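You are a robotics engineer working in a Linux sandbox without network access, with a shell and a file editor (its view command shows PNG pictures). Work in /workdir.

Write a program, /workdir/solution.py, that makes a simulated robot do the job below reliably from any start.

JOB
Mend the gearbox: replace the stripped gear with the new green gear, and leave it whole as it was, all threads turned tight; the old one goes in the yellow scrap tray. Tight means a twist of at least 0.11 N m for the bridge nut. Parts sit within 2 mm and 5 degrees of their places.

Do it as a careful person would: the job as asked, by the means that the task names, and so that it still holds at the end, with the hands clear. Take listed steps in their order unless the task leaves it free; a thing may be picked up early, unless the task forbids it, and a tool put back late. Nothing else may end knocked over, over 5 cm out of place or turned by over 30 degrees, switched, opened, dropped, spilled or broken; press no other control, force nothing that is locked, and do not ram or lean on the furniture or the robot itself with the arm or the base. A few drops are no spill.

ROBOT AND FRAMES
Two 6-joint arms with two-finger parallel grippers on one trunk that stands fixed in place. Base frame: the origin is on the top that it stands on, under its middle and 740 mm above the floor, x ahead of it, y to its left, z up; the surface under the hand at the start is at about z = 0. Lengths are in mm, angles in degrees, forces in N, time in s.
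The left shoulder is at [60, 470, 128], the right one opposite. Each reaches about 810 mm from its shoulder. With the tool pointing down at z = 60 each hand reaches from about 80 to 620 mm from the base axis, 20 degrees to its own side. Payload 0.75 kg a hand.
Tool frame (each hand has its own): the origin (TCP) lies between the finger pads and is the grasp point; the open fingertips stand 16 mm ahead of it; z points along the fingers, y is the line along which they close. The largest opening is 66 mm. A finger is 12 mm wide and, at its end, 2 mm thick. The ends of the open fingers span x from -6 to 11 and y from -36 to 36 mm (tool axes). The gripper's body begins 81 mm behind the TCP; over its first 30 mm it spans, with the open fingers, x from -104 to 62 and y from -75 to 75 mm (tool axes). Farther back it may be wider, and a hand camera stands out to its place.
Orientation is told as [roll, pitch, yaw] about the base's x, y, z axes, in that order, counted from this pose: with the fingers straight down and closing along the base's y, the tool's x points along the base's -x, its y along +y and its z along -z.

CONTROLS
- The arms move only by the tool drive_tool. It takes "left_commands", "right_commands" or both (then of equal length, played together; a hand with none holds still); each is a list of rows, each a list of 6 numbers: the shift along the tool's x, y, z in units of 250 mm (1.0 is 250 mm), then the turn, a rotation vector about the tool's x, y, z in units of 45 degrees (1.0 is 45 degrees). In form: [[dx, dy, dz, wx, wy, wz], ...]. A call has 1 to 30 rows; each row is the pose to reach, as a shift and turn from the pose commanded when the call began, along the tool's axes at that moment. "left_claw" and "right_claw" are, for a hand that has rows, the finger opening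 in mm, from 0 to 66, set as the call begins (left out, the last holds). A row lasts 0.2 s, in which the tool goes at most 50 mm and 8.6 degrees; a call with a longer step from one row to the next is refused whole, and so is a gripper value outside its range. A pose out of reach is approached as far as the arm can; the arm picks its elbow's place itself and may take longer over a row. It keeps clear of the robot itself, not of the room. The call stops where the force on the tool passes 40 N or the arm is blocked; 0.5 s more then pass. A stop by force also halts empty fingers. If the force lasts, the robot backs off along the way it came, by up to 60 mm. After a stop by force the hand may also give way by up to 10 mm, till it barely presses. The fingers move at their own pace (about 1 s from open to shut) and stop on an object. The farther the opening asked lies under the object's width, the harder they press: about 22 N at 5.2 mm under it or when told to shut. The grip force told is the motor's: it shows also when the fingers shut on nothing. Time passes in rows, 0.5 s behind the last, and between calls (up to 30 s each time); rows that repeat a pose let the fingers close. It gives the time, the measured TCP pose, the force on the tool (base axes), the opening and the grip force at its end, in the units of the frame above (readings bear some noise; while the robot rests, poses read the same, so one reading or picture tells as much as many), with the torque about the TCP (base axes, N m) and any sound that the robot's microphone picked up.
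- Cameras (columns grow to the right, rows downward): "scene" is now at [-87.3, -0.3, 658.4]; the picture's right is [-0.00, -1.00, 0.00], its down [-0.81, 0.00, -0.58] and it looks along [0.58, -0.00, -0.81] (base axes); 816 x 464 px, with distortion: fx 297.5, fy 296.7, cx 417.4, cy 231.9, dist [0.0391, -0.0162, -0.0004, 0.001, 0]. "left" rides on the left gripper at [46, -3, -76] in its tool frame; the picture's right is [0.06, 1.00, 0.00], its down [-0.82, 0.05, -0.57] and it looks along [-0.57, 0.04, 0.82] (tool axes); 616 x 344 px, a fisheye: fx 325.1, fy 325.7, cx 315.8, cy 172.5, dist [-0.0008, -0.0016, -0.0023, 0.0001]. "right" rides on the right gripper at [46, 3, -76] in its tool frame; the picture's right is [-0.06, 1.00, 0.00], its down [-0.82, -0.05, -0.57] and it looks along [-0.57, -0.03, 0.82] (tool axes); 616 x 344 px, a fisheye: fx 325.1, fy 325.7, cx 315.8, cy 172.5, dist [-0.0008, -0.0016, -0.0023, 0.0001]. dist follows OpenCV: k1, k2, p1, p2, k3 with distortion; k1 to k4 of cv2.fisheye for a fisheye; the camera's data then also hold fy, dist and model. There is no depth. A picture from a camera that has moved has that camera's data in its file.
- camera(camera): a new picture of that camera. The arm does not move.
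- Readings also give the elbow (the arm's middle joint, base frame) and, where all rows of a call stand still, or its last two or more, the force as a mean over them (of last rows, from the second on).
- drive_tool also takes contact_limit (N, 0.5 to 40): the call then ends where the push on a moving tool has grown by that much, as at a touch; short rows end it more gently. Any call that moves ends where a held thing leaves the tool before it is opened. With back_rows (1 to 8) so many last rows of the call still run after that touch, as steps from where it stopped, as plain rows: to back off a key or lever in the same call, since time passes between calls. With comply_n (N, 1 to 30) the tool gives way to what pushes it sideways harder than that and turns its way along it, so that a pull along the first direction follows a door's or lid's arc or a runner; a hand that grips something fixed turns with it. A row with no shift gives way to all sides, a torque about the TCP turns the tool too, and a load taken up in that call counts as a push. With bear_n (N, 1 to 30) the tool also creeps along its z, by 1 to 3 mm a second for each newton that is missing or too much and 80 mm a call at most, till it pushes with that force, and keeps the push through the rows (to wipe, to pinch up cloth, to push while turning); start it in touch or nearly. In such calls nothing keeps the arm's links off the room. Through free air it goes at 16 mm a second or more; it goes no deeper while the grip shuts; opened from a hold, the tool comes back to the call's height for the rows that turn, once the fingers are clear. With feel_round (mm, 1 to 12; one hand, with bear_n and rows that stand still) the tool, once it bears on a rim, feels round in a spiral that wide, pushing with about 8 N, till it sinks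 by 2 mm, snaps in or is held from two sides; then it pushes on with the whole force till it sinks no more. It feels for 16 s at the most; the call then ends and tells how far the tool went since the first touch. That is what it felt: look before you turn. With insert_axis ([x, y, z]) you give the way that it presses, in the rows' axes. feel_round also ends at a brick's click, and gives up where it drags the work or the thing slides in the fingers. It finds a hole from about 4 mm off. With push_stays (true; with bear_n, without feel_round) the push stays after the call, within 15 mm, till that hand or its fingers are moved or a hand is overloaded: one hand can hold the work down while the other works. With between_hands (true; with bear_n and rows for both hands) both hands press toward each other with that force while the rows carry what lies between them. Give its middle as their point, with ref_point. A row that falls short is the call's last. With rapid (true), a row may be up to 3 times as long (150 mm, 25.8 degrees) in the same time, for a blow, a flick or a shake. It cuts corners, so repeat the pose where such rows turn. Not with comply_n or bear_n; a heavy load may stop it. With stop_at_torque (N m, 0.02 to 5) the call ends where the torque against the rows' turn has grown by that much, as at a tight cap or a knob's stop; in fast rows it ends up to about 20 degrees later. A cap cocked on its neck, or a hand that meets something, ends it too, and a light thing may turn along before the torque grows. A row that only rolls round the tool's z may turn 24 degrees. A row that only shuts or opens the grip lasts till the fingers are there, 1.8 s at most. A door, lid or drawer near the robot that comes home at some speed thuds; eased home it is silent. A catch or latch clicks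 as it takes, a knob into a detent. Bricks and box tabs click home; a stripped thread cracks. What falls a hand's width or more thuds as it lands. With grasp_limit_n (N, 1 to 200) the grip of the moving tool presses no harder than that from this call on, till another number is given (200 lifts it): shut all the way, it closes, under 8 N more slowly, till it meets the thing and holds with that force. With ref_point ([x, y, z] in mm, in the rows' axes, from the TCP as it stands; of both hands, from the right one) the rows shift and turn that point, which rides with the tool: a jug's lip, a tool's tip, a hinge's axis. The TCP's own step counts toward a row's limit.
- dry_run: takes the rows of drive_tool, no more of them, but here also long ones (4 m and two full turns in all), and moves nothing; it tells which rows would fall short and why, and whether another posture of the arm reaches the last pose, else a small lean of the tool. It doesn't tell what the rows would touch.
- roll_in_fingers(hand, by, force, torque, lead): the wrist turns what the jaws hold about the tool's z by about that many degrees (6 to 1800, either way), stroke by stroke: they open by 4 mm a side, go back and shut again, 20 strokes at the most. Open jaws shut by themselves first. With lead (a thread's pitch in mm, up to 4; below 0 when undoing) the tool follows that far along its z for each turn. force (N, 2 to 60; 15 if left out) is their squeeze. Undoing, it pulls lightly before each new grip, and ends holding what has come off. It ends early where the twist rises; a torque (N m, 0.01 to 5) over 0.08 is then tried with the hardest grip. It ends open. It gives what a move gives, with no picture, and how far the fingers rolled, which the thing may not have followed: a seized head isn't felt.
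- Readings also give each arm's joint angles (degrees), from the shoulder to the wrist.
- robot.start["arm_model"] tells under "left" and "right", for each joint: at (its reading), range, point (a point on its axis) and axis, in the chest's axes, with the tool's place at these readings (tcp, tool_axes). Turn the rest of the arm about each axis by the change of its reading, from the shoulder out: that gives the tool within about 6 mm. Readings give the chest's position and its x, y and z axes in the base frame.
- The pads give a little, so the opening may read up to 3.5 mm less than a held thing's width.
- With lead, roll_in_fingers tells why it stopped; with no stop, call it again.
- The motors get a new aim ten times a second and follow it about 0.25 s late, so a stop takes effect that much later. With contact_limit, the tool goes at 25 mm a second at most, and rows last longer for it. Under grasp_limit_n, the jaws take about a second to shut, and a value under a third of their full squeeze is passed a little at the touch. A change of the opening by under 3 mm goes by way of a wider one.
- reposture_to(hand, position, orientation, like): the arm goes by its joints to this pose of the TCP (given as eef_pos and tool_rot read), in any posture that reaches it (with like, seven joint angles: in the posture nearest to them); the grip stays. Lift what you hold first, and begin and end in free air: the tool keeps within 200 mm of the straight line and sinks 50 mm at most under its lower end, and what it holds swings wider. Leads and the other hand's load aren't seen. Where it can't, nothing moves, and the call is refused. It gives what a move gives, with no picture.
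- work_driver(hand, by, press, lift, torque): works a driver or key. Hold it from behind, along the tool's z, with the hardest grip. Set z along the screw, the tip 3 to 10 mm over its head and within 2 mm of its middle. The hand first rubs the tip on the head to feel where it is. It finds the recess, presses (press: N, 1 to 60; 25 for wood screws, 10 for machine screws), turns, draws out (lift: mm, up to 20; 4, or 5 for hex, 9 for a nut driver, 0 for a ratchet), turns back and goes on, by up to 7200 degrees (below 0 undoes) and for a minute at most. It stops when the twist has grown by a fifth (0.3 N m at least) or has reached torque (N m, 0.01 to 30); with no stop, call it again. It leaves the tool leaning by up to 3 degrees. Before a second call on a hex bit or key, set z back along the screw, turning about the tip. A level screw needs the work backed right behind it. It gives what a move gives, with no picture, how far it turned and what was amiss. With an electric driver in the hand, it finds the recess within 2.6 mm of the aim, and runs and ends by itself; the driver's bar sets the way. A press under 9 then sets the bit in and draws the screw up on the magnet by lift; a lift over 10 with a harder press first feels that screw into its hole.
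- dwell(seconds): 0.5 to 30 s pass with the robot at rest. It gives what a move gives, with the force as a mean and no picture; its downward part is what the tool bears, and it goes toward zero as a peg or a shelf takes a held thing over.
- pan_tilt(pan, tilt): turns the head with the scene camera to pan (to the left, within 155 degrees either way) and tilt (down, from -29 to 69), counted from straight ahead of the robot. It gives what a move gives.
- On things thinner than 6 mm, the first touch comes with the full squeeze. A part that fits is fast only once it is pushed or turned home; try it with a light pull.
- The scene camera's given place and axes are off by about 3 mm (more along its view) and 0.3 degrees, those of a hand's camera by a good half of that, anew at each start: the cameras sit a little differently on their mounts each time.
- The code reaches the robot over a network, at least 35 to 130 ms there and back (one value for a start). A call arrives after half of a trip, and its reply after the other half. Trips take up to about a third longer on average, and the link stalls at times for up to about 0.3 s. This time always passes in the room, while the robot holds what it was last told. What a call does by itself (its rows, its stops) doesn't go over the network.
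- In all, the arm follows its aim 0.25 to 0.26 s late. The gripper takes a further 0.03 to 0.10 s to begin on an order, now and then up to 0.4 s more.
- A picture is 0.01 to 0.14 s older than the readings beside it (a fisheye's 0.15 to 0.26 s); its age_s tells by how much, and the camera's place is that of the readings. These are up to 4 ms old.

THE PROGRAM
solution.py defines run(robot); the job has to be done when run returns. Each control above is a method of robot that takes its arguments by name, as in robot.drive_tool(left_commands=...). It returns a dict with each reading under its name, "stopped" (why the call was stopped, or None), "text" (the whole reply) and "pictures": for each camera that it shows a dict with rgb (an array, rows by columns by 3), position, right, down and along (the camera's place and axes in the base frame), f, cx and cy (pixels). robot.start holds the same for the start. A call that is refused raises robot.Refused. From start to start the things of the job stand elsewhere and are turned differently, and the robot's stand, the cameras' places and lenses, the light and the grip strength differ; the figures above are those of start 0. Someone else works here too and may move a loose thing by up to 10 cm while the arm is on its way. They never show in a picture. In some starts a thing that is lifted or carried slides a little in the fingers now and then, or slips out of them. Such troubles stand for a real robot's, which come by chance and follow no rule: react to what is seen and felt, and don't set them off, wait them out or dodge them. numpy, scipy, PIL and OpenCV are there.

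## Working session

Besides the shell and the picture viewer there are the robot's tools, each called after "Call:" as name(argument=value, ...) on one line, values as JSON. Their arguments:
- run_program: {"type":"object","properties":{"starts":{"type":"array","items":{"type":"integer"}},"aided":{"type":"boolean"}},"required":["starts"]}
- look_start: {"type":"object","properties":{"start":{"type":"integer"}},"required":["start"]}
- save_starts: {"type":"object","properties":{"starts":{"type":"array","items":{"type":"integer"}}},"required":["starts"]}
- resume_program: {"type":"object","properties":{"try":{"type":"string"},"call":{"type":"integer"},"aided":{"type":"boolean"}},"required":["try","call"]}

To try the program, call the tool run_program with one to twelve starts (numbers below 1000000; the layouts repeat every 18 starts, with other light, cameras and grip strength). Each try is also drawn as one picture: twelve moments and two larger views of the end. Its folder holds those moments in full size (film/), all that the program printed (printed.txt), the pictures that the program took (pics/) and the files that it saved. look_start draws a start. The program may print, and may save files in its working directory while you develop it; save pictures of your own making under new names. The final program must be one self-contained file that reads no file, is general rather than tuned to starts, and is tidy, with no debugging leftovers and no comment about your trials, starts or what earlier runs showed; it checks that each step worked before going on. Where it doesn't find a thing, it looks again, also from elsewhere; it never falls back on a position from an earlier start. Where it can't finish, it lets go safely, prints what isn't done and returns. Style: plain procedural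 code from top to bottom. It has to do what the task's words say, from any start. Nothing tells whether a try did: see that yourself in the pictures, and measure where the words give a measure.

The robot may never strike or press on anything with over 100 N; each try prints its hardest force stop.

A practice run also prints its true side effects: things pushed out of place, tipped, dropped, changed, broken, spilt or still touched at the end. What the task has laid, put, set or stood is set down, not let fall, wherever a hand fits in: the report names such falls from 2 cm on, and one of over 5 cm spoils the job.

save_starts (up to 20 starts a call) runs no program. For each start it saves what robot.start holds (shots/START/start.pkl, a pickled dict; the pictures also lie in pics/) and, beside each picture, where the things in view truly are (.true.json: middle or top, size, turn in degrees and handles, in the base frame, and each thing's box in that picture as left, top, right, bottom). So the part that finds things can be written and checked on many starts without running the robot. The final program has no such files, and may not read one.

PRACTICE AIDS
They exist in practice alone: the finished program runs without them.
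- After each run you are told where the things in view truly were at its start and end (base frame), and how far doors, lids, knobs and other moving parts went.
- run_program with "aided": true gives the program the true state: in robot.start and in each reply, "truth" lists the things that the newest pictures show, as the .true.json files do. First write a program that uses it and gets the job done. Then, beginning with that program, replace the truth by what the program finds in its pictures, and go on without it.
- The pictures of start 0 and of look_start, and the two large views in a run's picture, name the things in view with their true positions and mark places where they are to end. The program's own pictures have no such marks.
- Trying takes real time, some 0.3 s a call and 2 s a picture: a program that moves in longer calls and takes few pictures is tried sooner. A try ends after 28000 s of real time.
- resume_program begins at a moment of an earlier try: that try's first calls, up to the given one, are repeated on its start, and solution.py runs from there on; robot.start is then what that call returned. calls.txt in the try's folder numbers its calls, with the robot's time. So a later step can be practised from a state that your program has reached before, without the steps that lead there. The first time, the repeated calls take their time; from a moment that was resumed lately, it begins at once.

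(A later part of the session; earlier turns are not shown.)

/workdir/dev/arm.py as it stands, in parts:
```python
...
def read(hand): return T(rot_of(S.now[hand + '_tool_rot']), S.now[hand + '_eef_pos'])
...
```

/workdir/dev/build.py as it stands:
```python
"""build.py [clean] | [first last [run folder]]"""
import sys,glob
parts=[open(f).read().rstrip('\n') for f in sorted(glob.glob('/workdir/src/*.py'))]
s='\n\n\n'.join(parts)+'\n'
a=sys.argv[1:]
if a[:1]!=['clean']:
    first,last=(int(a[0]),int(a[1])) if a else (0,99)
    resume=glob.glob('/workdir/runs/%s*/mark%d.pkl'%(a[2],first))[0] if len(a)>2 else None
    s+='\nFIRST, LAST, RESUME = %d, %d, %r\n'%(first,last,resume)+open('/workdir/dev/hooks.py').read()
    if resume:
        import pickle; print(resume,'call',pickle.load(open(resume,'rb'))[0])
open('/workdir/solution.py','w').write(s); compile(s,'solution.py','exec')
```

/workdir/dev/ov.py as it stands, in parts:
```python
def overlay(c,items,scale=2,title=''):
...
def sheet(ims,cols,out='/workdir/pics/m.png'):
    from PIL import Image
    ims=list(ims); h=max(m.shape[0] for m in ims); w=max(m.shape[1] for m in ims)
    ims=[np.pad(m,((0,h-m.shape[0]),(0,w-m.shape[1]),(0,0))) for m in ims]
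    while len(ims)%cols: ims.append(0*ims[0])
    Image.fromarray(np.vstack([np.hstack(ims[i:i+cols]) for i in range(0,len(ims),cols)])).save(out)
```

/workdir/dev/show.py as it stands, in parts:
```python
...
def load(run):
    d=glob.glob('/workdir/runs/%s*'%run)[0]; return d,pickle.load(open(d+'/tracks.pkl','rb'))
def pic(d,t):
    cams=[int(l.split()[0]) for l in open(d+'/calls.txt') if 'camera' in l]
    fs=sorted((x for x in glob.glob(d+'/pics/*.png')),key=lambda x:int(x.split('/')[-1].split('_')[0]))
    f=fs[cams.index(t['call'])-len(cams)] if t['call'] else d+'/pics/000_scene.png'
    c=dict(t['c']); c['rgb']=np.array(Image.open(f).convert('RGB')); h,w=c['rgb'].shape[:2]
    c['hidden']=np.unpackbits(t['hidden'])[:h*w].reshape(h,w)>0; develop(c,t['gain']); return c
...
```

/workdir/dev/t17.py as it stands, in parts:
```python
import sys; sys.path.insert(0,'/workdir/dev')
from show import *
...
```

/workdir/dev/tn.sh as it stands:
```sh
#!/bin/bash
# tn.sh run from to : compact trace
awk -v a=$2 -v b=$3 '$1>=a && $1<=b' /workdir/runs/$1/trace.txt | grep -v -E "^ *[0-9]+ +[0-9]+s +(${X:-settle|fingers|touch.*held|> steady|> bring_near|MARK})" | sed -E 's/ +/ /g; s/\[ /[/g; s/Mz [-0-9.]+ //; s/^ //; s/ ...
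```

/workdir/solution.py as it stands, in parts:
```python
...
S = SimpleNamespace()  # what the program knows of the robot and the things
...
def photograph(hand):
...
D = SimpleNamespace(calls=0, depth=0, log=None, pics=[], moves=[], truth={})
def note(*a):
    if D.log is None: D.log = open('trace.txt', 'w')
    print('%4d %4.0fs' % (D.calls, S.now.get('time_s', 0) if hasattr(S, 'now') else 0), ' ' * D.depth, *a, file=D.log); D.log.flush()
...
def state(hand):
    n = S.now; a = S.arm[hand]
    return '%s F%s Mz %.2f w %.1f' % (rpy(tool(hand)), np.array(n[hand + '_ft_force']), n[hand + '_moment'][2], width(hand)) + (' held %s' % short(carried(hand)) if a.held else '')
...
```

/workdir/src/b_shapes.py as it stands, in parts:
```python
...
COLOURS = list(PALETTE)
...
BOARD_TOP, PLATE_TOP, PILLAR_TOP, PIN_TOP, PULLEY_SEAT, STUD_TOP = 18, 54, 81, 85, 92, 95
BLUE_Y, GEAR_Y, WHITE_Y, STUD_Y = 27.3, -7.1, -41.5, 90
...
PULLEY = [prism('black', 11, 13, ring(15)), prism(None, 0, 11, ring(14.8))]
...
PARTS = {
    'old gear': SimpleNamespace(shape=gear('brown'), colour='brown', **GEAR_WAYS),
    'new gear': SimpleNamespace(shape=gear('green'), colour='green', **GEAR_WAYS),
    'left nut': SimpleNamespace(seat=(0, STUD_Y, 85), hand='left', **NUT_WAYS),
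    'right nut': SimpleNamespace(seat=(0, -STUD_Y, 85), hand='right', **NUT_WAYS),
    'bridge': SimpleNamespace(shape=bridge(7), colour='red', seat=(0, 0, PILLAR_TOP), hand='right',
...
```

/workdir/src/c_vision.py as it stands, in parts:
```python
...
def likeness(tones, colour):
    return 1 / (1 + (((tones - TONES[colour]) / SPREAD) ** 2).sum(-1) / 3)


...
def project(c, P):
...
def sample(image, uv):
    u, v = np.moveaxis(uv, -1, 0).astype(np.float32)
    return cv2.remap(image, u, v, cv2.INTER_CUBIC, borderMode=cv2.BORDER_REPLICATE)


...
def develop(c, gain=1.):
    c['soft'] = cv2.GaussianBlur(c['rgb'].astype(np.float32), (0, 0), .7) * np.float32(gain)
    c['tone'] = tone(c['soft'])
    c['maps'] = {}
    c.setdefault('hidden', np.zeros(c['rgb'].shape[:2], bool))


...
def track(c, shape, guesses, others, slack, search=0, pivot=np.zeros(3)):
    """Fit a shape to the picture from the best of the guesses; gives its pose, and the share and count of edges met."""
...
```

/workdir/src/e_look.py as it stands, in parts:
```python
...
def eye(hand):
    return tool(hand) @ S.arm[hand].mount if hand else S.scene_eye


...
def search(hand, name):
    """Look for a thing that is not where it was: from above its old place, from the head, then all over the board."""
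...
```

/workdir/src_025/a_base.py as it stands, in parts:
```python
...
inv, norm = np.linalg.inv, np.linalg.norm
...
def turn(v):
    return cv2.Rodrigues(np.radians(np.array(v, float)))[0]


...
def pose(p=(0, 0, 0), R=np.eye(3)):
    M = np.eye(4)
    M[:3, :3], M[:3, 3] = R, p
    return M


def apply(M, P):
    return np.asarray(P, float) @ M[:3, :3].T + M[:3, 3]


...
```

```bash
cd /workdir && grep -n -A48 "^def twist_pulley\|^def fit_bridge" src_025/f_job.py | head -90; for r in runs/024_* runs/025_* runs/027_*; do r=$(basename $r); a=$(grep "STEP . fit_bridge" runs/$r/trace.txt | head -1 | awk '{print $1}'); b=$(grep "STEP . screw_on" runs/$r/trace.txt | head -1 | awk '{print $1}'); echo "== $r $a $b"; [ -n "$a" ] && [ -n "$b" ] && awk -v a=$a -v b=$b '$1>=a && $1<=b' runs/$r/trace.txt | grep -E "lower right (86|75)|pulley_rise" | sed -E 's/.*lower right ([0-9]+)[.0-9]* (.*) -> ([0-9.]+) .*held (.*)/\1:\3/; s/.*pulley_rise right -> ([-0-9.]+).*/R\1/' | tr '\n' ' '; echo; done
```

```text
292:def fit_bridge(name):
293-    part, hand = PARTS[name], PARTS[name].hand
294-    if name not in S.fitted:
295-        if not S.arm[hand].held:
296-            travel(hand, over_seat(name, 115) @ part.grasp, 66)
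297-            watch(hand)
298-        bring_over(name, 134)
299-        line_up(hand, 124)
300-        feel_in(hand, 110, 9, SPIRAL)
301-        line_up(hand, STUD_TOP + 4)
302-        feel_in(hand, STUD_TOP, 9, SWIVEL)
303-        lower(hand, PILLAR_TOP - 5)
304-        leave(hand, PILLAR_TOP, part.opening)
305-    for twist in (6, -12, 18, None):
306-        travel(hand, over_seat(name, 108) @ part.grasp, 66)
307-        rise = pulley_rise(hand, watch(hand))
308-        if rise < 3.5:
309-            return
310-        if twist:
311-            come_over(hand, grasp((0, WHITE_Y, PULLEY_SEAT + rise + 10), 0), 44)
312-            fingers(hand, 0)
313-            spin(hand, twist, pace=2)
314-            move(hand, raised(tool(hand), -rise - 3), 2, touch=True)
315-            fingers(hand, 44)
316-            come_over(hand, S.at[name] @ part.grasp, part.opening)
317-            take(hand, name)
318-            lower(hand, PILLAR_TOP - 8)
319-            leave(hand, PILLAR_TOP, part.opening)
320-    raise Setback('the white gear does not mesh')
321-
322-
323-def screw_on(name):
324-    hand = PARTS[name].hand
325-    if name not in S.fitted:
326-        bring_over(name, 107)
327-        line_up(hand, STUD_TOP + 5)
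328-        feel_in(hand, STUD_TOP + .3, 6, SPIRAL)
329-        z = lower(hand, THREAD_TOP - 4)
330-        if z > THREAD_TOP + 3 or z > THREAD_TOP + 1.8 and norm(carried(hand)[:2, 3] - PARTS[name].seat[:2]) > 3:
331-            back_out(hand, STUD_TOP + 8, 'is beside its stud')
332-        leave(hand, THREAD_TOP, NUT_OPENING)
333-        centre(hand, name, SWING + 5, 1.6)
334-        watch(hand)
335-    else:
336-        steady(OTHER[hand])
337-        come_over(hand, over_seat(name, SWING - PARTS[name].grasp[2, 3]) @ PARTS[name].grasp, NUT_OPENING)
338-    for _ in range(12):
339-        near_seat = S.at[name][2, 3] < PARTS[name].seat[2] + 1.2
340-        if stroke(hand, name, -1, 10.5 if near_seat else 20, stop_at_torque=.15):
== 024_start0 298 376
86:89.20 R6.9 R-0.1 
== 024_start12 279 324
86:86.99 R-1.0 
== 024_start15 338 382
86:86.54 R0.3 
== 024_start16 295 365
86:87.63 R6.9 R-0.1 
== 024_start3  

== 024_start8 283 360
86:88.20 R7.4 R-4.3 
== 025_start13 311 364
86:94.39 86:94.97 86:86.19 R0.9 
== 025_start14 310 360
86:86.70 R0.1 
== 025_start17 304 352
86:88.46 R0.1 
== 025_start26 349 394
86:90.89 R0.2 
== 025_start4 309 353
86:85.61 R-0.0 
== 025_start5 330 414
86:94.65 86:87.01 R6.7 R-0.1 
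== 025_start6  

== 025_start7 314 365
86:87.71 R0.0 
== 027_start10 321 371
86:95.13 86:95.49 86:88.41 75:82.15 R-1.2 
== 027_start11 323 364
86:86.78 75:81.05 R-0.1 
== 027_start14 313 392
86:94.80 86:94.47 86:90.09 75:88.09 R-1.2 86:86.08 75:80.99 R-0.4 
== 027_start19 321 399
86:90.50 75:90.31 R-1.2 86:96.30 86:96.43 86:90.44 75:82.94 R-1.8 
== 027_start20 350 567
86:94.59 86:94.65 86:89.79 75:86.46 R6.7 75:86.32 R-0.4 86:89.75 75:87.12 R-0.8 86:93.33 75:90.43 R-0.3 86:95.46 86:95.06 86:93.44 75:89.66 R6.2 75:83.36 R-0.9 
== 027_start26 420 530
86:87.68 75:86.74 R6.1 75:86.57 R-1.5 86:88.14 75:82.27 R-1.5 
== 027_start6 301 522
86:88.54 75:86.99 R6.8 75:86.97 R-1.3 86:91.10 75:87.00 R-1.6 86:90.58 75:88.52 R-1.0 86:90.98 75:88.16 R-0.1 86:91.03 75:88.75 R-1.2 86:87.05 75:84.50 R0.1 
== 027_start9 302 480
86:95.82 86:95.82 86:90.82 75:89.09 R0.6 86:89.57 75:88.85 R0.2 86:92.90 75:88.52 R0.3 86:95.65 86:95.61 86:95.49 86:94.93 86:95.43 86:95.37 86:95.61 86:87.11 75:83.23 R0.7 
```

```bash
cd /workdir && cat dev/show.py && python3 dev/build.py 6 6 027_start9 && cat >> solution.py <<'EOF'

_lower2, _line_up2, _leave2 = lower, line_up, leave
def peek(why):
    c = photograph('left')
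    note('PEEK', why, state('left'))
    pickle.dump(dict(c={k: v for k, v in c.items() if k not in ('soft', 'tone', 'maps')}, S={k: v for k, v in vars(S).items() if k not in ('robot', 'now')}, now={k: v for k, v in S.now.items() if k != 'pictures'}), open('peek%d.pkl' % D.calls, 'wb'))
def lower(*a):
    r = _lower2(*a); peek('lower'); return r
def line_up(*a):
    r = _line_up2(*a); peek('line_up'); return r
def leave(*a):
    r = _leave2(*a); peek('leave'); return r
EOF
```

```text
"""show.py run call [call...] [-c cols] : overlays of the tracks on those pictures"""
import sys,glob,pickle
from PIL import Image
for f in ('src/a_base','src/b_shapes','src/c_vision','dev/ov'): exec(open('/workdir/%s.py'%f).read())
def load(run):
    d=glob.glob('/workdir/runs/%s*'%run)[0]; return d,pickle.load(open(d+'/tracks.pkl','rb'))
def pic(d,t):
    cams=[int(l.split()[0]) for l in open(d+'/calls.txt') if 'camera' in l]
    fs=sorted((x for x in glob.glob(d+'/pics/*.png')),key=lambda x:int(x.split('/')[-1].split('_')[0]))
    f=fs[cams.index(t['call'])-len(cams)] if t['call'] else d+'/pics/000_scene.png'
    c=dict(t['c']); c['rgb']=np.array(Image.open(f).convert('RGB')); h,w=c['rgb'].shape[:2]
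    c['hidden']=np.unpackbits(t['hidden'])[:h*w].reshape(h,w)>0; develop(c,t['gain']); return c
if __name__=='__main__':
    import argparse
    a=argparse.ArgumentParser(); a.add_argument('run'); a.add_argument('calls',type=int,nargs='+'); a.add_argument('-c',type=int,default=3); a.add_argument('-s',type=float,default=1.5); a.add_argument('-w',type=int,default=340); a=a.parse_args()
    d,T=load(a.run); ims=[]
    for n in a.calls:
        ts=[t for t in T if t['call']==n]; c=pic(d,ts[0]); last={}
        for t in ts: last[(len(t['shape']),t['shape'][0].colour)]=t
        m=overlay(c,[(t['shape'],t['result'][0],t['others']) for t in last.values()],a.s)
        k=max(0,int((m.shape[1]-a.w*a.s)/2)); m=np.ascontiguousarray(m[:,k:m.shape[1]-k]); cv2.putText(m,'%d '%n+' '.join('%.2f/%d'%t['result'][1:] for t in last.values()),(4,14),0,.5,(0,255,255)); ims.append(m)
    sheet(ims,min(a.c,len(ims)))
/workdir/runs/027_start9/mark6.pkl call 302
```

Call:
resume_program(try="027_start9", call=302, aided=true)

```text
start 9: the program ran to its end; ended at 635 s after 201 calls; force stops 0; side effects: gb frame is still touched; picture: runs/028_start9/film.png
truly, at the start (base frame, mm): blue gear middle [350.0, -13.0, 62.0], turned -90.0 degrees; green gear middle [392.0, -199.0, 30.0], turned -172.0 degrees; white gear middle [350.0, -81.0, 77.0], turned -90.0 degrees; bearing bridge middle [350.0, -40.0, 88.0], turned -90.0 degrees; bridge nut middle [350.0, 50.0, 91.0], turned -90.0 degrees; bridge nut middle [350.0, -130.0, 91.0], turned -90.0 degrees; output pulley middle [350.0, -81.0, 99.0], turned -90.0 degrees; stripped gear middle [350.0, -47.0, 66.0], turned -90.0 degrees; yellow scrap tray top [435.0, 175.0, 22.0], turned -90.0 degrees; gearbox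 frame middle [350.0, -40.0, 56.0], turned -90.0 degrees; motor pinion middle [350.0, 22.0, 59.0], turned to 0.0 degrees (shut 0.0, open 360.0); cream project board middle [365.0, -40.0, 16.0], turned -90.0 degrees; yellow scrap tray middle [435.0, 175.0, 29.0], turned -90.0 degrees; gearbox leaflet middle [644.0, -21.0, 133.0], turned -90.0 degrees
truly, at the end (base frame, mm): blue gear middle [350.0, -13.0, 62.0], turned -90.0 degrees; green gear middle [350.0, -47.0, 66.0], turned -165.0 degrees; white gear middle [350.0, -81.0, 77.0], turned -102.0 degrees; bearing bridge middle [351.0, -40.0, 88.0], turned -90.0 degrees; bridge nut middle [262.0, 103.0, 24.0], turned 82.0 degrees; bridge nut middle [263.0, -181.0, 24.0], turned 87.0 degrees; output pulley middle [350.0, -81.0, 99.0], turned -102.0 degrees; stripped gear middle [262.0, 1.0, 30.0], turned -104.0 degrees; motor pinion middle [350.0, 22.0, 59.0], turned to -0.0 degrees (shut 0.0, open 360.0); gearbox frame middle [350.0, -40.0, 56.0], turned -90.0 degrees; cream project board middle [365.0, -40.0, 16.0], turned -90.0 degrees; yellow scrap tray middle [435.0, 175.0, 29.0], turned -90.0 degrees; gearbox leaflet middle [644.0, -21.0, 133.0], turned -90.0 degrees
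truly, parts that move: motor pinion turns from 0 (shut) to 360 (open) degrees: 0 at the start, 0 to 0 on the way, -0 at the end
Setback: the bridge does not go on
time 634 calls 503
```

```bash
cd /workdir && cat dev/ov.py; X="settle|fingers|touch|> steady|> bring_near|MARK|travel|> come_over|> feel_in|> take_on|sight|take |let_go|inspect|locate" W=150 dev/tn.sh 028_start9 300 510 | grep -v "^[0-9]* TRUE *$" | head -90; ls runs/028_start9
```

```text
def overlay(c,items,scale=2,title=''):
    im=cv2.resize(np.clip(c['soft'],0,255).astype(np.uint8) if 0 else (255*(c['rgb']/255.)**.7).astype(np.uint8),None,fx=scale,fy=scale,interpolation=cv2.INTER_CUBIC)
    for shape,M,others in items:
        P,D,A,B=visible(c,shape,M,others)
        if len(P)<1: continue
        uv,n=drawn(c,M,P,D); off,w=find_edges(c,uv,n,A,B,2)
        for p,o,k in zip(uv,off,w):
            cv2.circle(im,tuple(np.rint((p+.5)*scale-.5).astype(int).tolist()),1,(0,255,0) if k>0 and abs(o)<1 else (255,0,255),-1)
    if c['model']=='fisheye': im=np.ascontiguousarray(im[::-1,::-1])
    cv2.putText(im,title,(4,14),0,.5,(0,255,255))
    return im
def sheet(ims,cols,out='/workdir/pics/m.png'):
    from PIL import Image
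    ims=list(ims); h=max(m.shape[0] for m in ims); w=max(m.shape[1] for m in ims)
    ims=[np.pad(m,((0,h-m.shape[0]),(0,w-m.shape[1]),(0,0))) for m in ims]
    while len(ims)%cols: ims.append(0*ims[0])
    Image.fromarray(np.vstack([np.hstack(ims[i:i+cols]) for i in range(0,len(ims),cols)])).save(out)
303 STEP 6 fit_bridge bridge
303 > pick right bridge
318 TRUE  bearing bridge [91, -16, 67] y-90 t11; 
322 TRUE  bearing bridge [3, -1, 141] y-90 t0; 
325 TRUE  bearing bridge [1, -2, 130] y-90 t1; 
327 TRUE  bearing bridge [2, -1, 130] y-90 t1; 
327 PEEK line_up [2. 91.1 73.1] yaw -89.3 F[-0.8 0.6 11.5] w 42.4
330 lower right 101.0 0.0 0.0 0.0 -> 100.7 [0. -12.9 110.8] yaw -90.1 F[0.4 2.7 0.1] w 25.3 held [0.2 0.5 100.7][0. -0.1 0.1]
331 TRUE  bearing bridge [1, -1, 107] y-90 t1; 
331 PEEK lower [2. 91.1 73.1] yaw -89.3 F[0.1 0.1 11.1] w 42.4
336 TRUE  bearing bridge [2, -1, 105] y-90 t0; 
336 PEEK line_up [2. 91.1 73.1] yaw -89.3 F[0. 0.7 10.7] w 42.4
338 lower right 86.0 0.0 0.0 0.0 -> 90.02 [1. -11.7 100.2] yaw -90.6 F[-1.4 -0.5 2.6] w 25.3 held [0.7 1.6 90. ][0.5 -0.2 -0.1]
339 TRUE  bearing bridge [2, 0, 97] y-90 t3; 
339 PEEK lower [2. 91.1 73.1] yaw -89.3 F[-0.5 0.1 10.5] w 42.4
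340 lower right 75.0 0.0 0.0 0.0 -> 89.79 [1.4 -11.5 99.9] yaw -90.7 F[-3.8 -4.3 14.7] w 25.3 held [1.1 1.8 89.8][0.8 -0.1 -0.2]
341 TRUE green gear [1, -7, 66] y-165 t0;  bearing bridge [2, 0, 96] y-90 t3; 
341 PEEK lower [2. 91.2 73.1] yaw -89.3 F[0. 0.3 11.6] w 42.4
343 TRUE bearing bridge [2, 0, 95] y-91 t5
343 PEEK leave [2.1 91.2 73.1] yaw -89.2 F[-0.9 0.1 11.4] w 42.4
347 pulley_rise right -> 0.2 0.70/23 0.70/23 0.85/28
362 TRUE green gear [0, -7, 66] y-165 t0;  bearing bridge [1, -1, 103] y-91 t4; 
367 TRUE  bearing bridge [2, 0, 105] y-90 t0; 
367 PEEK line_up [2. 91.2 73.1] yaw -89.3 F[-0.3 -0.3 11.3] w 42.4
370 lower right 86.0 -0.6 0.0 0.8 -> 90.46 [-0.2 -11. 105.5] yaw -88.7 F[-0.9 0. 4.4] w 25.5 held [-0.5 0.9 90.5][0.2 0. 0.4]
371 TRUE green gear [1, -7, 66] y-165 t0;  bearing bridge [1, 1, 96] y-90 t3; 
371 PEEK lower [2.1 91.2 73.1] yaw -89.3 F[0.4 0. 10.5] w 42.4
372 lower right 75.0 -0.6 0.0 0.8 -> 89.25 [-0.3 -10.3 104.2] yaw -88.6 F[-2.7 -1.1 13.1] w 25.5 held [-0.6 1.7 89.3][0.6 -0.2 0.5]
373 TRUE  bearing bridge [1, 1, 95] y-89 t4;  stripped gear [-88, 41, 30] y-104 t0
373 PEEK lower [2.1 91.2 73.1] yaw -89.3 F[0.3 -0.1 11. ] w 42.4
375 TRUE  bearing bridge [0, 0, 88] y-90 t0; 
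375 PEEK leave [2.2 91.2 73.1] yaw -89.2 F[-2. 0.1 10.7] w 42.4
379 pulley_rise right -> 0.1 0.84/31 0.92/34 0.89/33
391 TRUE green gear [0, -7, 66] y-165 t0;  bearing bridge [0, 1, 98] y-90 t0; 
396 TRUE  bearing bridge [2, 1, 106] y-90 t0; 
396 PEEK line_up [2.1 91.2 73.1] yaw -89.3 F[-0.5 0. 11.2] w 42.4
399 lower right 86.0 0.6 0.0 -0.8 -> 92.91 [1.2 -12.9 114.4] yaw -90.4 F[-1.9 -2.3 6.6] w 24.8 held [1.4 1.2 92.9][0.5 -0.1 -1. ]
400 TRUE green gear [1, -7, 66] y-165 t0;  bearing bridge [2, 1, 99] y-91 t2; 
400 PEEK lower [2.2 91.2 73.1] yaw -89.3 F[0.6 0. 11.1] w 42.4
401 lower right 83.9 0.6 0.0 -0.8 -> 89.98 [1.2 -13.3 111.5] yaw -90.5 F[-3.1 -5. 6. ] w 24.8 held [1.4 0.7 90. ][0.4 0. -1.1]
402 TRUE  bearing bridge [2, 0, 96] y-91 t3; 
402 PEEK lower [2.2 91.2 73.1] yaw -89.2 F[-0.2 0.9 10.5] w 42.4
403 lower right 75.0 0.6 0.0 -0.8 -> 89.81 [1.2 -13.1 111.3] yaw -90.5 F[-3.1 -5. 15.1] w 24.8 held [1.4 1. 89.8][0.5 -0.1 -1.1]
404 TRUE  bearing bridge [2, 1, 96] y-91 t3
404 PEEK lower [2.2 91.3 73.1] yaw -89.2 F[0.2 0.1 10.3] w 42.4
406 TRUE  bearing bridge [2, 0, 95] y-91 t5; 
406 PEEK leave [2.2 91.3 73.1] yaw -89.2 F[-0.2 0.6 11.3] w 42.4
410 pulley_rise right -> 0.3 0.81/30 0.86/32 0.86/32
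425 TRUE green gear [0, -7, 66] y-165 t0;  bearing bridge [0, 0, 102] y-90 t3; 
430 TRUE  bearing bridge [1, 0, 104] y-90 t1; 
430 PEEK line_up [2.2 91.2 73.1] yaw -89.3 F[-0.4 -0.5 10. ] w 42.4
432 lower right 86.0 -1.2 0.0 1.6 -> 95.34 [-0.2 -11.3 110.1] yaw -88.4 F[-0.7 -0.5 10.1] w 25.5 held [-0.4 1.4 95.3][0.5 -0.2 1.5]
433 TRUE green gear [1, -7, 66] y-165 t0;  bearing bridge [1, 1, 101] y-88 t1; 
433 PEEK lower [2.2 91.2 73.1] yaw -89.3 F[0.1 -0.1 10.7] w 42.4
437 lower right 86.0 -1.2 1.6 1.6 -> 95.26 [-0.9 -10.4 110. ] yaw -88.4 F[-2.8 -3.2 11.7] w 25.3 held [-1.1 2.4 95.3][0.6 -0.2 1.5]
438 TRUE  bearing bridge [0, 2, 101] y-88 t1;  
438 PEEK lower [2.2 91.3 73.1] yaw -89.3 F[-0.9 0.6 10.8] w 42.4
442 lower right 86.0 -1.2 -1.6 1.6 -> 95.40 [-0.5 -12.4 110.1] yaw -88.2 F[-1. -0.2 11.4] w 25.3 held [-0.7 0.4 95.4][0.8 -0.2 1.7]
443 TRUE  bearing bridge [1, 0, 101] y-88 t1;  
443 PEEK lower [2.2 91.2 73.1] yaw -89.3 F[-1.3 -0.5 10.3] w 42.4
447 lower right 86.0 0.2 0.0 1.6 -> 95.34 [-0.3 -11.6 110.1] yaw -88.3 F[-2.6 -1.2 11.8] w 25.3 held [-0.6 1.1 95.3][0.5 0.1 1.6]
448 TRUE  bearing bridge [1, 1, 101] y-88 t0;  
448 PEEK lower [2.2 91.3 73.1] yaw -89.3 F[0.3 -0.2 10.5] w 42.4
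451 lower right 86.0 -2.6 0.0 1.6 -> 95.16 [-0.7 -11.4 109.9] yaw -88.4 F[0.3 0.5 11.3] w 25.3 held [-0.7 1.4 95.2][0.6 -0.7 1.4]
452 TRUE  bearing bridge [0, 1, 101] y-89 t1; 
452 PEEK lower [2.2 91.3 73.1] yaw -89.3 F[-0.1 0. 10.6] w 42.4
456 lower right 86.0 -1.2 3.0 1.6 -> 95.00 [-0.9 -10.1 109.8] yaw -88.4 F[-1.5 -3.2 12.7] w 25.3 held [-1. 2.6 95. ][0.3 -0.3 1.4]
457 TRUE green gear [1, -6, 66] y-165 t0;  bearing bridge [1, 2, 101] y-89 t1; 
457 PEEK lower [2.2 91.3 73.1] yaw -89.3 F[-0.7 -0.1 10.7] w 42.4
461 lower right 86.0 -1.2 -3.0 1.6 -> 95.14 [-1.4 -13.4 109.9] yaw -88.4 F[-1.8 2.2 8.4] w 25.3 held [-1.6 -0.7 95.1][0.5 -0.2 1.5]
462 TRUE  green gear [0, -7, 66] y-165 t0;  bearing bridge [0, -1, 101] y-89 t1;  
462 PEEK lower [2.2 91.3 73.1] yaw -89.3 F[-0.4 0. 10. ] w 42.4
463 SETBACK the bridge does not go on
463 STEP 6 fit_bridge bridge
467 TRUE  bearing bridge [4, -1, 143] y-91 t1; 
471 TRUE  bearing bridge [1, 0, 131] y-90 t1; 
474 TRUE  bearing bridge [2, 1, 132] y-90 t1; 
474 PEEK line_up [2.2 91.2 73.1] yaw -89.3 F[0.6 0.4 10.2] w 42.4
476 lower right 101.0 0.0 0.0 0.0 -> 109.5 [-0.3 -9.7 126.4] yaw -89.9 F[-1.1 -0.1 6.2] w 25.3 held [-0.8 2.9 109.5][0.7 0. 0.1]
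477 TRUE  bearing bridge [1, 3, 118] y-90 t1; 
477 PEEK lower [2.2 91.2 73.1] yaw -89.3 F[0.6 -0.1 10. ] w 42.4
480 lower right 101.0 0.0 1.7 0.0 -> 107.8 [0.8 -8.9 124.7] yaw -89.9 F[-0.4 0.7 5.5] w 25.3 held [0.4 3.7 107.9][0.9 -0.3 0.1]
481 TRUE  bearing bridge [2, 4, 116] y-90 t4; 
481 PEEK lower [2.2 91.2 73.1] yaw -89.3 F[0. -0.7 10.8] w 42.4
482 lower right 98.9 0.0 1.7 0.0 -> 106.2 [0.3 -8.3 123.1] yaw -89.9 F[-0.5 0.8 6.1] w 25.3 held [-0.1 4.4 106.3][1. -0.2 0.1]
483 TRUE  bearing bridge [2, 5, 114] y-90 t6; 
483 PEEK lower [2.2 91.2 73.1] yaw -89.3 F[0.1 -0.5 11.4] w 42.4
487 TRUE  bearing bridge [2, 1, 108] y-90 t4; 
492 TRUE  bearing bridge [1, -1, 103] y-90 t1; 
492 PEEK line_up [2.2 91.2 73.1] yaw -89.3 F[-0.7 0.2 10.8] w 42.4
calls.txt
film
film.png
mark6.pkl
moves.pkl
peek327.pkl
peek331.pkl
peek336.pkl
peek339.pkl
peek341.pkl
peek343.pkl
peek367.pkl
peek371.pkl
peek373.pkl
peek375.pkl
peek396.pkl
peek400.pkl
peek402.pkl
peek404.pkl
peek406.pkl
peek430.pkl
peek433.pkl
peek438.pkl
peek443.pkl
peek448.pkl
peek452.pkl
peek457.pkl
peek462.pkl
peek474.pkl
peek477.pkl
peek481.pkl
peek483.pkl
peek492.pkl
peek495.pkl
peek497.pkl
peek499.pkl
pics
printed.txt
solution.py
trace.txt
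tracks.pkl
```

```bash
cd /workdir && cat > dev/t19.py <<'EOF'
import sys,glob,pickle
sys.path.insert(0,'/workdir/dev')
from show import *
ims=[]
for n in sys.argv[2:]:
    d=pickle.load(open('/workdir/runs/%s/peek%s.pkl'%(sys.argv[1],n),'rb'))
    im=(255*(d['c']['rgb']/255.)**.7).astype(np.uint8)[::-1,::-1]
    im=np.ascontiguousarray(im[:,108:508]); im=cv2.resize(im,None,fx=1.3,fy=1.3); cv2.putText(im,n,(4,14),0,.5,(0,255,255)); ims.append(im)
sheet(ims,3)
EOF
python3 dev/t19.py 028_start9 327 336 341 375 433 499
```

```text
(no output)
```

View /workdir/pics/m.png

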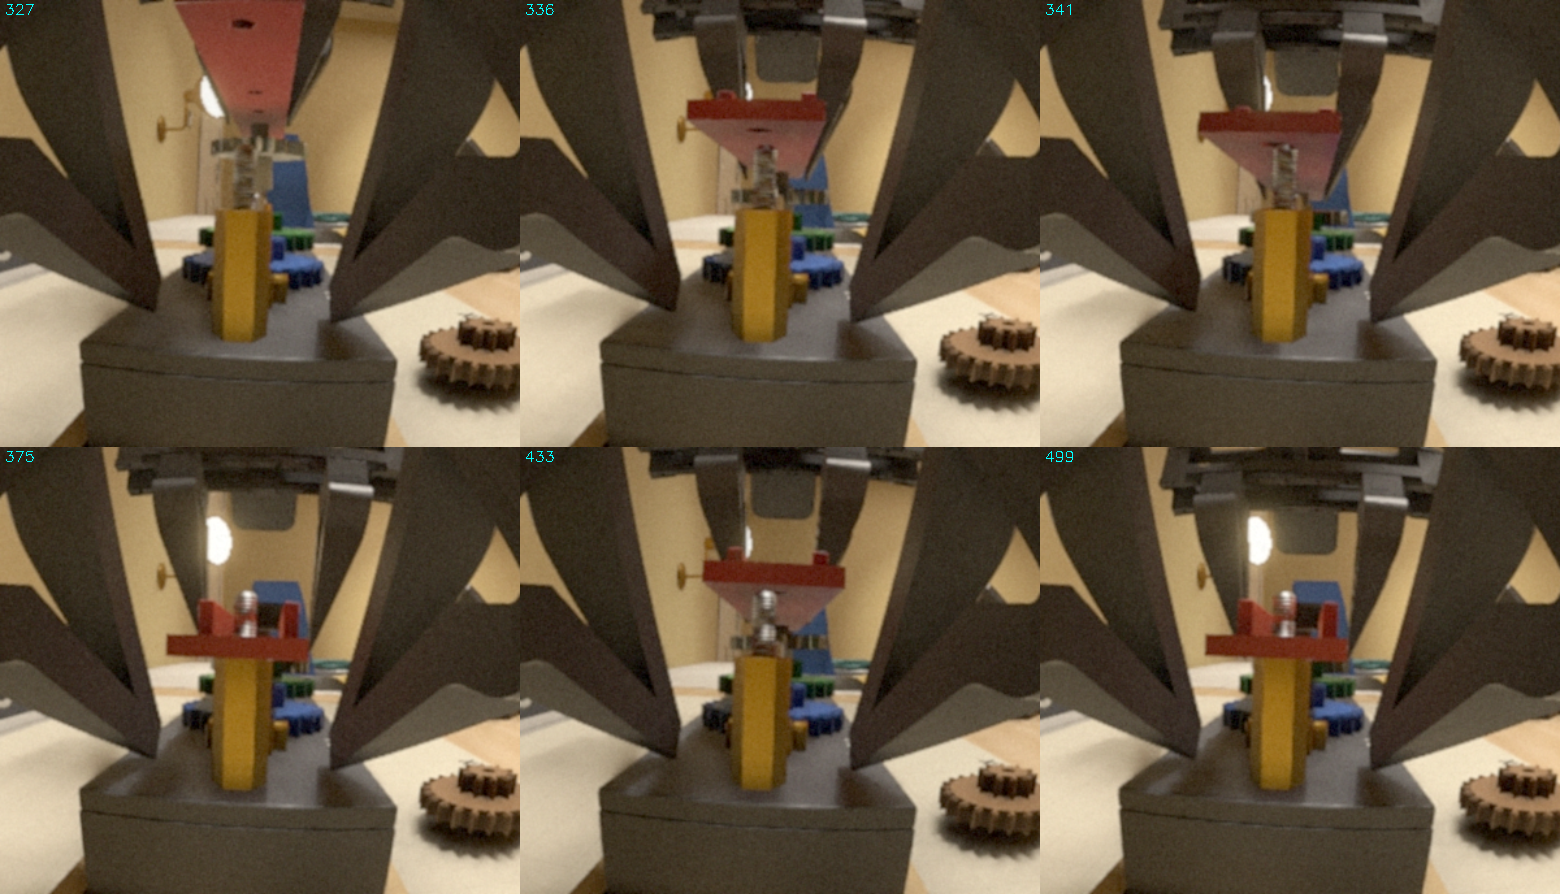

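```bash
cd /workdir && cat > dev/t20.py <<'EOF'
import sys,glob,pickle
for f in sorted(glob.glob('/workdir/src/*.py')): exec(open(f).read())
exec(open('/workdir/dev/ov.py').read())
np.set_printoptions(precision=2, suppress=True, linewidth=220)
def face_on(hand, c, colour, y, z0, z1, wide):
    grid = np.mgrid[-24:24:.25, y:y + 1, z0:z1:.25].transpose(1, 2, 3, 0)[:, 0]
    tones = sample(c['tone'], project(c, apply(inv(eye(hand)), grid)))
    alike = np.stack([likeness(tones, k) for k in range(len(COLOURS))])
    mask = alike.argmax(0) == COLOURS.index(colour)
    m2 = cv2.morphologyEx(mask.astype(np.uint8), cv2.MORPH_OPEN, np.ones((4 * wide + 1, 7))) > 0
    P = grid[m2]
    rgb = sample(c['soft'], project(c, apply(inv(eye(hand)), grid))).clip(0,255).astype(np.uint8)
    ims.append(np.ascontiguousarray(np.hstack([rgb, np.dstack([mask*255,m2*255,m2*0]).astype(np.uint8)]).transpose(1,0,2)[::-1]))
    return ((P[:, 0].min() + P[:, 0].max()) / 2, P[:, 2].max(), np.ptp(P[:, 0])) if len(P) else None
ims=[]
for f in sorted(glob.glob('/workdir/runs/%s/peek*.pkl'%sys.argv[1])):
    d=pickle.load(open(f,'rb')); vars(S).update(d['S']); S.now=d['now']; c=d['c']; develop(c,S.arm['left'].gain)
    a=face_on('left',c,'red',102,72,112,20); b=face_on('left',c,'brass',90,66,90,7)
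    print(f[-7:-4], a and np.array(a), b and np.array(b), a and b and np.array(a)[:2]-b[:2]-np.array([0,4]), S.arm['left'].gain)
sheet(ims[:24],8)
EOF
python3 dev/t20.py 028_start9
```

```text
327 None [ 1.25 78.25 12.5 ] None [0.89 0.9  0.91]
331 [  3.38 104.    25.25] [ 1.38 81.5  12.75] [ 2.  18.5] [0.87 0.87 0.89]
336 [  4.38 101.5   25.25] [ 1.75 81.5  11.5 ] [ 2.62 16.  ] [0.84 0.84 0.85]
339 None [ 0.38 81.75 14.75] None [0.84 0.84 0.84]
341 None [ 0.12 81.25 14.75] None [0.82 0.82 0.83]
343 None [ 2.12 81.75 11.75] None [0.89 0.89 0.9 ]
367 [  4.88 101.75  25.75] [ 0.5 77.5 15. ] [ 4.38 20.25] [0.85 0.85 0.86]
371 [ 3.  88.  25.5] [ 1.75 81.5  11.5 ] [1.25 2.5 ] [0.82 0.82 0.83]
373 [ 2.88 85.25 25.75] [ 1.62 79.25 10.25] [1.25 2.  ] [0.96 0.97 0.98]
375 [ 3.25 85.25 26.  ] [ 1.38 81.75 12.75] [ 1.88 -0.5 ] [0.84 0.84 0.85]
396 None [ 0.25 81.5  14.5 ] None [0.81 0.81 0.82]
400 None [ 0.38 74.   14.75] None [0.86 0.86 0.88]
402 None [ 2.12 81.5  11.75] None [0.81 0.81 0.81]
404 None [ 2.12 81.5  11.75] None [0.87 0.87 0.88]
406 None [ 2.  81.5 11. ] None [0.84 0.84 0.84]
430 None [ 2.  81.5 11.5] None [0.82 0.82 0.83]
433 [ 0.75 99.5  26.  ] [ 0.75 70.5  15.5 ] [ 0. 25.] [0.92 0.92 0.93]
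438 [ 0.38 99.75 26.25] [ 2.   79.25 11.5 ] [-1.62 16.5 ] [0.81 0.82 0.82]
443 [ 0.5  99.25 26.  ] [ 1.38 77.75 13.75] [-0.88 17.5 ] [0.85 0.86 0.86]
448 [ 0.75 99.25 26.  ] [ 2. 69. 11.] [-1.25 26.25] [0.9  0.91 0.92]
452 [ 0.88 99.5  26.25] [ 1.75 81.5  11.5 ] [-0.88 14.  ] [0.81 0.81 0.82]
457 [ 1.  99.5 26.5] [ 2.12 81.25 11.25] [-1.12 14.25] [0.81 0.81 0.81]
462 [ 0.   99.25 25.5 ] [ 0.75 72.25 15.  ] [-0.75 23.  ] [0.89 0.9  0.9 ]
474 None [ 0.5 81.5 14.5] None [0.84 0.84 0.85]
477 None [ 0.5 77.  14.5] None [0.82 0.83 0.83]
481 [  5.75 108.75  27.  ] [ 2.25 76.   11.  ] [ 3.5  28.75] [0.81 0.81 0.82]
483 [  5. 101.  27.] [ 0.5  75.25 15.  ] [ 4.5  21.75] [0.84 0.84 0.85]
492 None [ 2.25 72.   11.  ] None [0.84 0.84 0.84]
495 None [ 0.5 72.  14.5] None [0.84 0.84 0.85]
497 [ 3.62 85.25 25.75] [ 2.25 81.75 11.5 ] [ 1.38 -0.5 ] [0.81 0.81 0.81]
499 [ 3.5  85.25 25.5 ] [ 0.5  81.75 14.5 ] [ 3.  -0.5] [0.84 0.85 0.85]
```

View /workdir/pics/m.png

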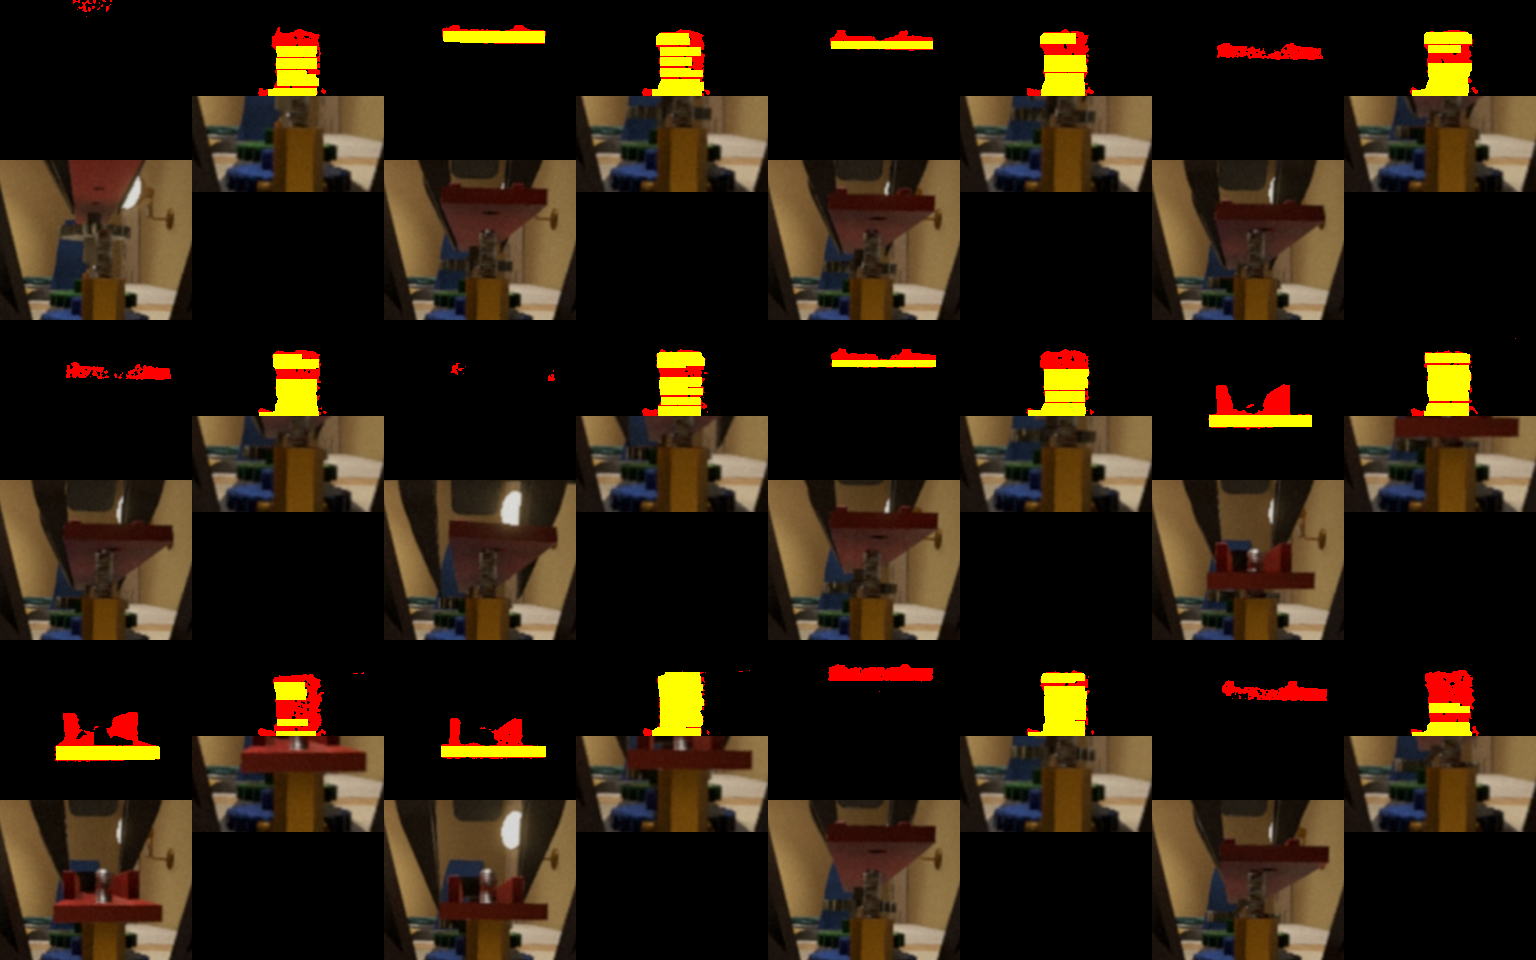

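```bash
cd /workdir && cat > dev/t21.py <<'EOF'
import sys,glob,pickle,re
sys.path.insert(0,'/workdir/dev')
from show import *
np.set_printoptions(precision=1, suppress=True, linewidth=220)
ims=[]
for run in sys.argv[1:]:
    d,T=load(run); lines=open(d+'/trace.txt').read().split('\n'); true=''
    for l in lines:
        m=re.search(r'bearing bridge [^;]*',l)
        if m: true=m.group(0)[15:]
        if 'pulley_rise' in l:
            n=int(l.split()[0]); ts=[t for t in T if t['call']==n and len(t['shape'])==2]; t=ts[0]; c=pic(d,t)
            E=t['guesses'][0]@pose((0,-WHITE_Y,-PULLEY_SEAT))
            others=t['others'][:-1]+[(PULLEY,t['result'][0])]
            shape=PARTS['bridge'].shape[:3]; out=[]
            for z,tilt in ((81,0),(88,4.4),(88,-4.4),(85,-2.5)):
                M,share,count=track(c,shape,[E@pose((0,0,z),turn([tilt,0,0]))],others,(1.5,1.5,3,2,.5,1))
                B=inv(E)@M; out.append((count,share,apply(B,[[0,90,0],[0,-90,0]])[:,2]-81,B[:2,3],M))
            best=max(out,key=lambda o:o[0])
            print(run,n,true.ljust(26),l.split('->')[1].split()[0],'| best',best[2],best[3],'|',' '.join('%.2f/%d%s'%(o[1],o[0],o[2].round(0)) for o in out))
            ims.append(overlay(c,[(shape,best[-1],others)],1,'%s %d'%(run,n))[:,150:470])
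sheet(ims[:20],5)
EOF
python3 dev/t21.py 027_start9 027_start6 027_start10 027_start11 027_start14 027_start19 027_start20 027_start26 028_start9
```

```text
027_start9 352 [2, -1, 95] y-91 t5        0.6 | best [13.9  0.7] [ 1.5 -0.3] | 0.55/48[-0.  0.] 0.59/68[14.  1.] 0.52/48[1. 1.] 0.52/47[0. 1.]
027_start9 379 [0, 0, 88] y-90 t0         0.2 | best [0.8 1.6] [0.3 0.6] | 0.67/60[-0.  1.] 0.52/59[13.  1.] 0.68/61[1. 2.] 0.68/60[0. 1.]
027_start9 407 [3, 0, 95] y-92 t5         0.3 | best [13.8  0.4] [ 0.7 -0.2] | 0.45/39[-0. -0.] 0.38/44[14.  0.] 0.18/22[ 0. 14.] 0.43/40[1. 1.]
027_start9 479 [1, 0, 88] y-90 t0         0.7 | best [1.1 1.3] [0.5 0.8] | 0.69/60[0. 0.] 0.54/61[13.  1.] 0.67/62[1. 1.] 0.70/61[1. 1.]
027_start6 340 [1, 0, 92] y-90 t3         6.8 | best [1. 9.] [0.9 0.5] | 0.65/69[0. 8.] 0.56/66[13.  8.] 0.69/77[1. 9.] 0.70/75[1. 9.]
027_start6 369 [1, 1, 88] y-90 t0         -1.3 | best [1.3 0.8] [0.8 1.1] | 0.69/66[ 1. -0.] 0.56/64[14.  0.] 0.70/68[1. 1.] 0.72/68[1. 1.]
027_start6 395 [-1, 0, 95] y-89 t5        -1.6 | best [14.2  0.7] [-0.1  0.2] | 0.61/53[0. 0.] 0.54/60[14.  1.] 0.28/27[-1. 12.] 0.63/57[1. 1.]
027_start6 425 [2, 0, 95] y-91 t5         -1.0 | best [14.3  0.9] [1.8 0.4] | 0.45/44[-0. -0.] 0.57/65[14.  1.] 0.27/29[-1. 12.] 0.48/48[0. 1.]
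027_start6 451 [-2, 0, 95] y-88 t5        -0.1 | best [14.4  0.7] [-0.1  0. ] | 0.43/40[0. 0.] 0.41/48[14.  1.] 0.34/34[1. 2.] 0.44/41[1. 1.]
027_start6 474 [3, 0, 95] y-92 t5         -1.2 | best [13.5  0.2] [1.1 0.1] | 0.43/39[ 0. -1.] 0.37/42[13.  0.] 0.21/26[ 0. 14.] 0.43/41[1. 0.]
027_start6 521 [1, 1, 88] y-90 t0         0.1 | best [0.6 0.4] [0.9 0.4] | 0.69/65[1. 0.] 0.55/62[14.  1.] 0.25/25[-1.  9.] 0.68/65[1. 1.]
027_start10 370 [1, 1, 88] y-90 t0         -1.2 | best [13.8  0.1] [0.5 0. ] | 0.65/61[ 0. -0.] 0.54/63[14.  0.] 0.16/15[-0.  9.] 0.66/63[1. 0.]
027_start11 363 [0, 1, 88] y-90 t0         -0.1 | best [0.8 0.8] [0.1 0.7] | 0.69/59[ 0. -0.] 0.53/60[13.  0.] 0.72/61[1. 1.] 0.71/61[1. 0.]
027_start14 362 [1, 0, 95] y-90 t5         -1.2 | best [13.5  0. ] [1.8 0.4] | 0.51/48[ 0. -1.] 0.51/58[13.  0.] 0.27/32[-0. 11.] 0.48/45[1. 0.]
027_start14 391 [0, 1, 88] y-90 t0         -0.4 | best [13.4  0.3] [ 0.6 -0.2] | 0.66/57[ 0. -0.] 0.51/59[13.  0.] 0.60/58[1. 1.] 0.61/58[1. 1.]
027_start19 364 [2, 0, 95] y-91 t5         -1.2 | best [13.9  0.6] [1.4 0.2] | 0.44/40[-0. -0.] 0.45/52[14.  1.] 0.20/21[-0. 13.] 0.44/42[1. 1.]
027_start19 398 [1, 0, 88] y-90 t0         -1.8 | best [13.5  0.5] [ 0.6 -0.2] | 0.61/56[ 0. -0.] 0.52/61[14.  1.] 0.62/59[1. 1.] 0.61/57[0. 1.]
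027_start20 402 [0, 0, 92] y-90 t3         6.7 | best [-0.3  7.6] [ 0.2 -0.7] | 0.61/63[-0.  8.] 0.53/63[13.  8.] 0.61/62[0. 8.] 0.59/61[0. 8.]
027_start20 433 [0, 1, 88] y-90 t0         -0.4 | best [1.2 0.6] [0.2 0.9] | 0.73/64[ 1. -0.] 0.57/62[14.  0.] 0.73/67[1. 1.] 0.74/67[1. 0.]
027_start20 465 [-1, 0, 95] y-89 t5        -0.8 | best [14.1  0.2] [-0.6  0. ] | 0.51/46[-0. -0.] 0.47/52[14.  0.] 0.25/27[ 0. 14.] 0.48/46[1. 0.]
027_start20 493 [2, 1, 95] y-91 t5         -0.3 | best [13.9  0.7] [1.1 0.5] | 0.50/46[-0. -0.] 0.55/62[14.  1.] 0.25/28[-0. 13.] 0.45/44[0. 1.]
027_start20 531 [-2, 0, 96] y-88 t3        6.2 | best [14.2  2.4] [-1.1 -0.3] | 0.64/57[-1.  2.] 0.61/69[14.  2.] 0.63/59[1. 3.] 0.66/61[0. 2.]
027_start20 566 [0, 1, 88] y-90 t0         -0.9 | best [ 0.3 -0.4] [0.2 0.3] | 0.70/62[ 0. -0.] 0.55/61[13. -0.] 0.70/62[1. 0.] 0.70/62[1. 0.]
027_start26 466 [-1, 4, 92] y-90 t3        6.1 | best [0.5 8.2] [1.1 0.4] | 0.61/67[0. 7.] 0.54/65[13.  7.] 0.62/69[1. 8.] 0.65/71[0. 8.]
027_start26 503 [-2, 4, 88] y-90 t0        -1.5 | best [13.4  0.1] [ 0.1 -0. ] | 0.69/61[ 0. -0.] 0.54/62[13.  0.] 0.11/10[-1.  9.] 0.67/60[1. 0.]
027_start26 529 [-2, 4, 88] y-89 t0        -1.5 | best [13.4  0.2] [ 0.4 -0.1] | 0.66/57[ 0. -0.] 0.53/60[13.  0.] 0.65/60[1. 1.] 0.66/59[1. 0.]
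028_start9 347 [2, 0, 95] y-91 t5         0.2 | best [13.7  1. ] [1.2 0.2] | 0.50/45[-0.  0.] 0.58/66[14.  1.] 0.47/47[1. 2.] 0.48/44[0. 1.]
028_start9 379 [0, 0, 88] y-90 t0         0.1 | best [1.1 1.2] [-0.   0.8] | 0.64/56[0. 0.] 0.52/59[13.  1.] 0.69/62[1. 1.] 0.68/59[1. 1.]
028_start9 410 [2, 0, 95] y-91 t5         0.3 | best [13.   1.2] [0.8 0.5] | 0.53/46[-0.  0.] 0.49/54[13.  1.] 0.31/34[-0. 12.] 0.45/40[1. 1.]
028_start9 503 [1, 0, 88] y-90 t0         0.9 | best [0.9 1.6] [0.2 0.7] | 0.67/61[0. 1.] 0.54/61[13.  1.] 0.70/63[1. 2.] 0.69/61[1. 1.]
```

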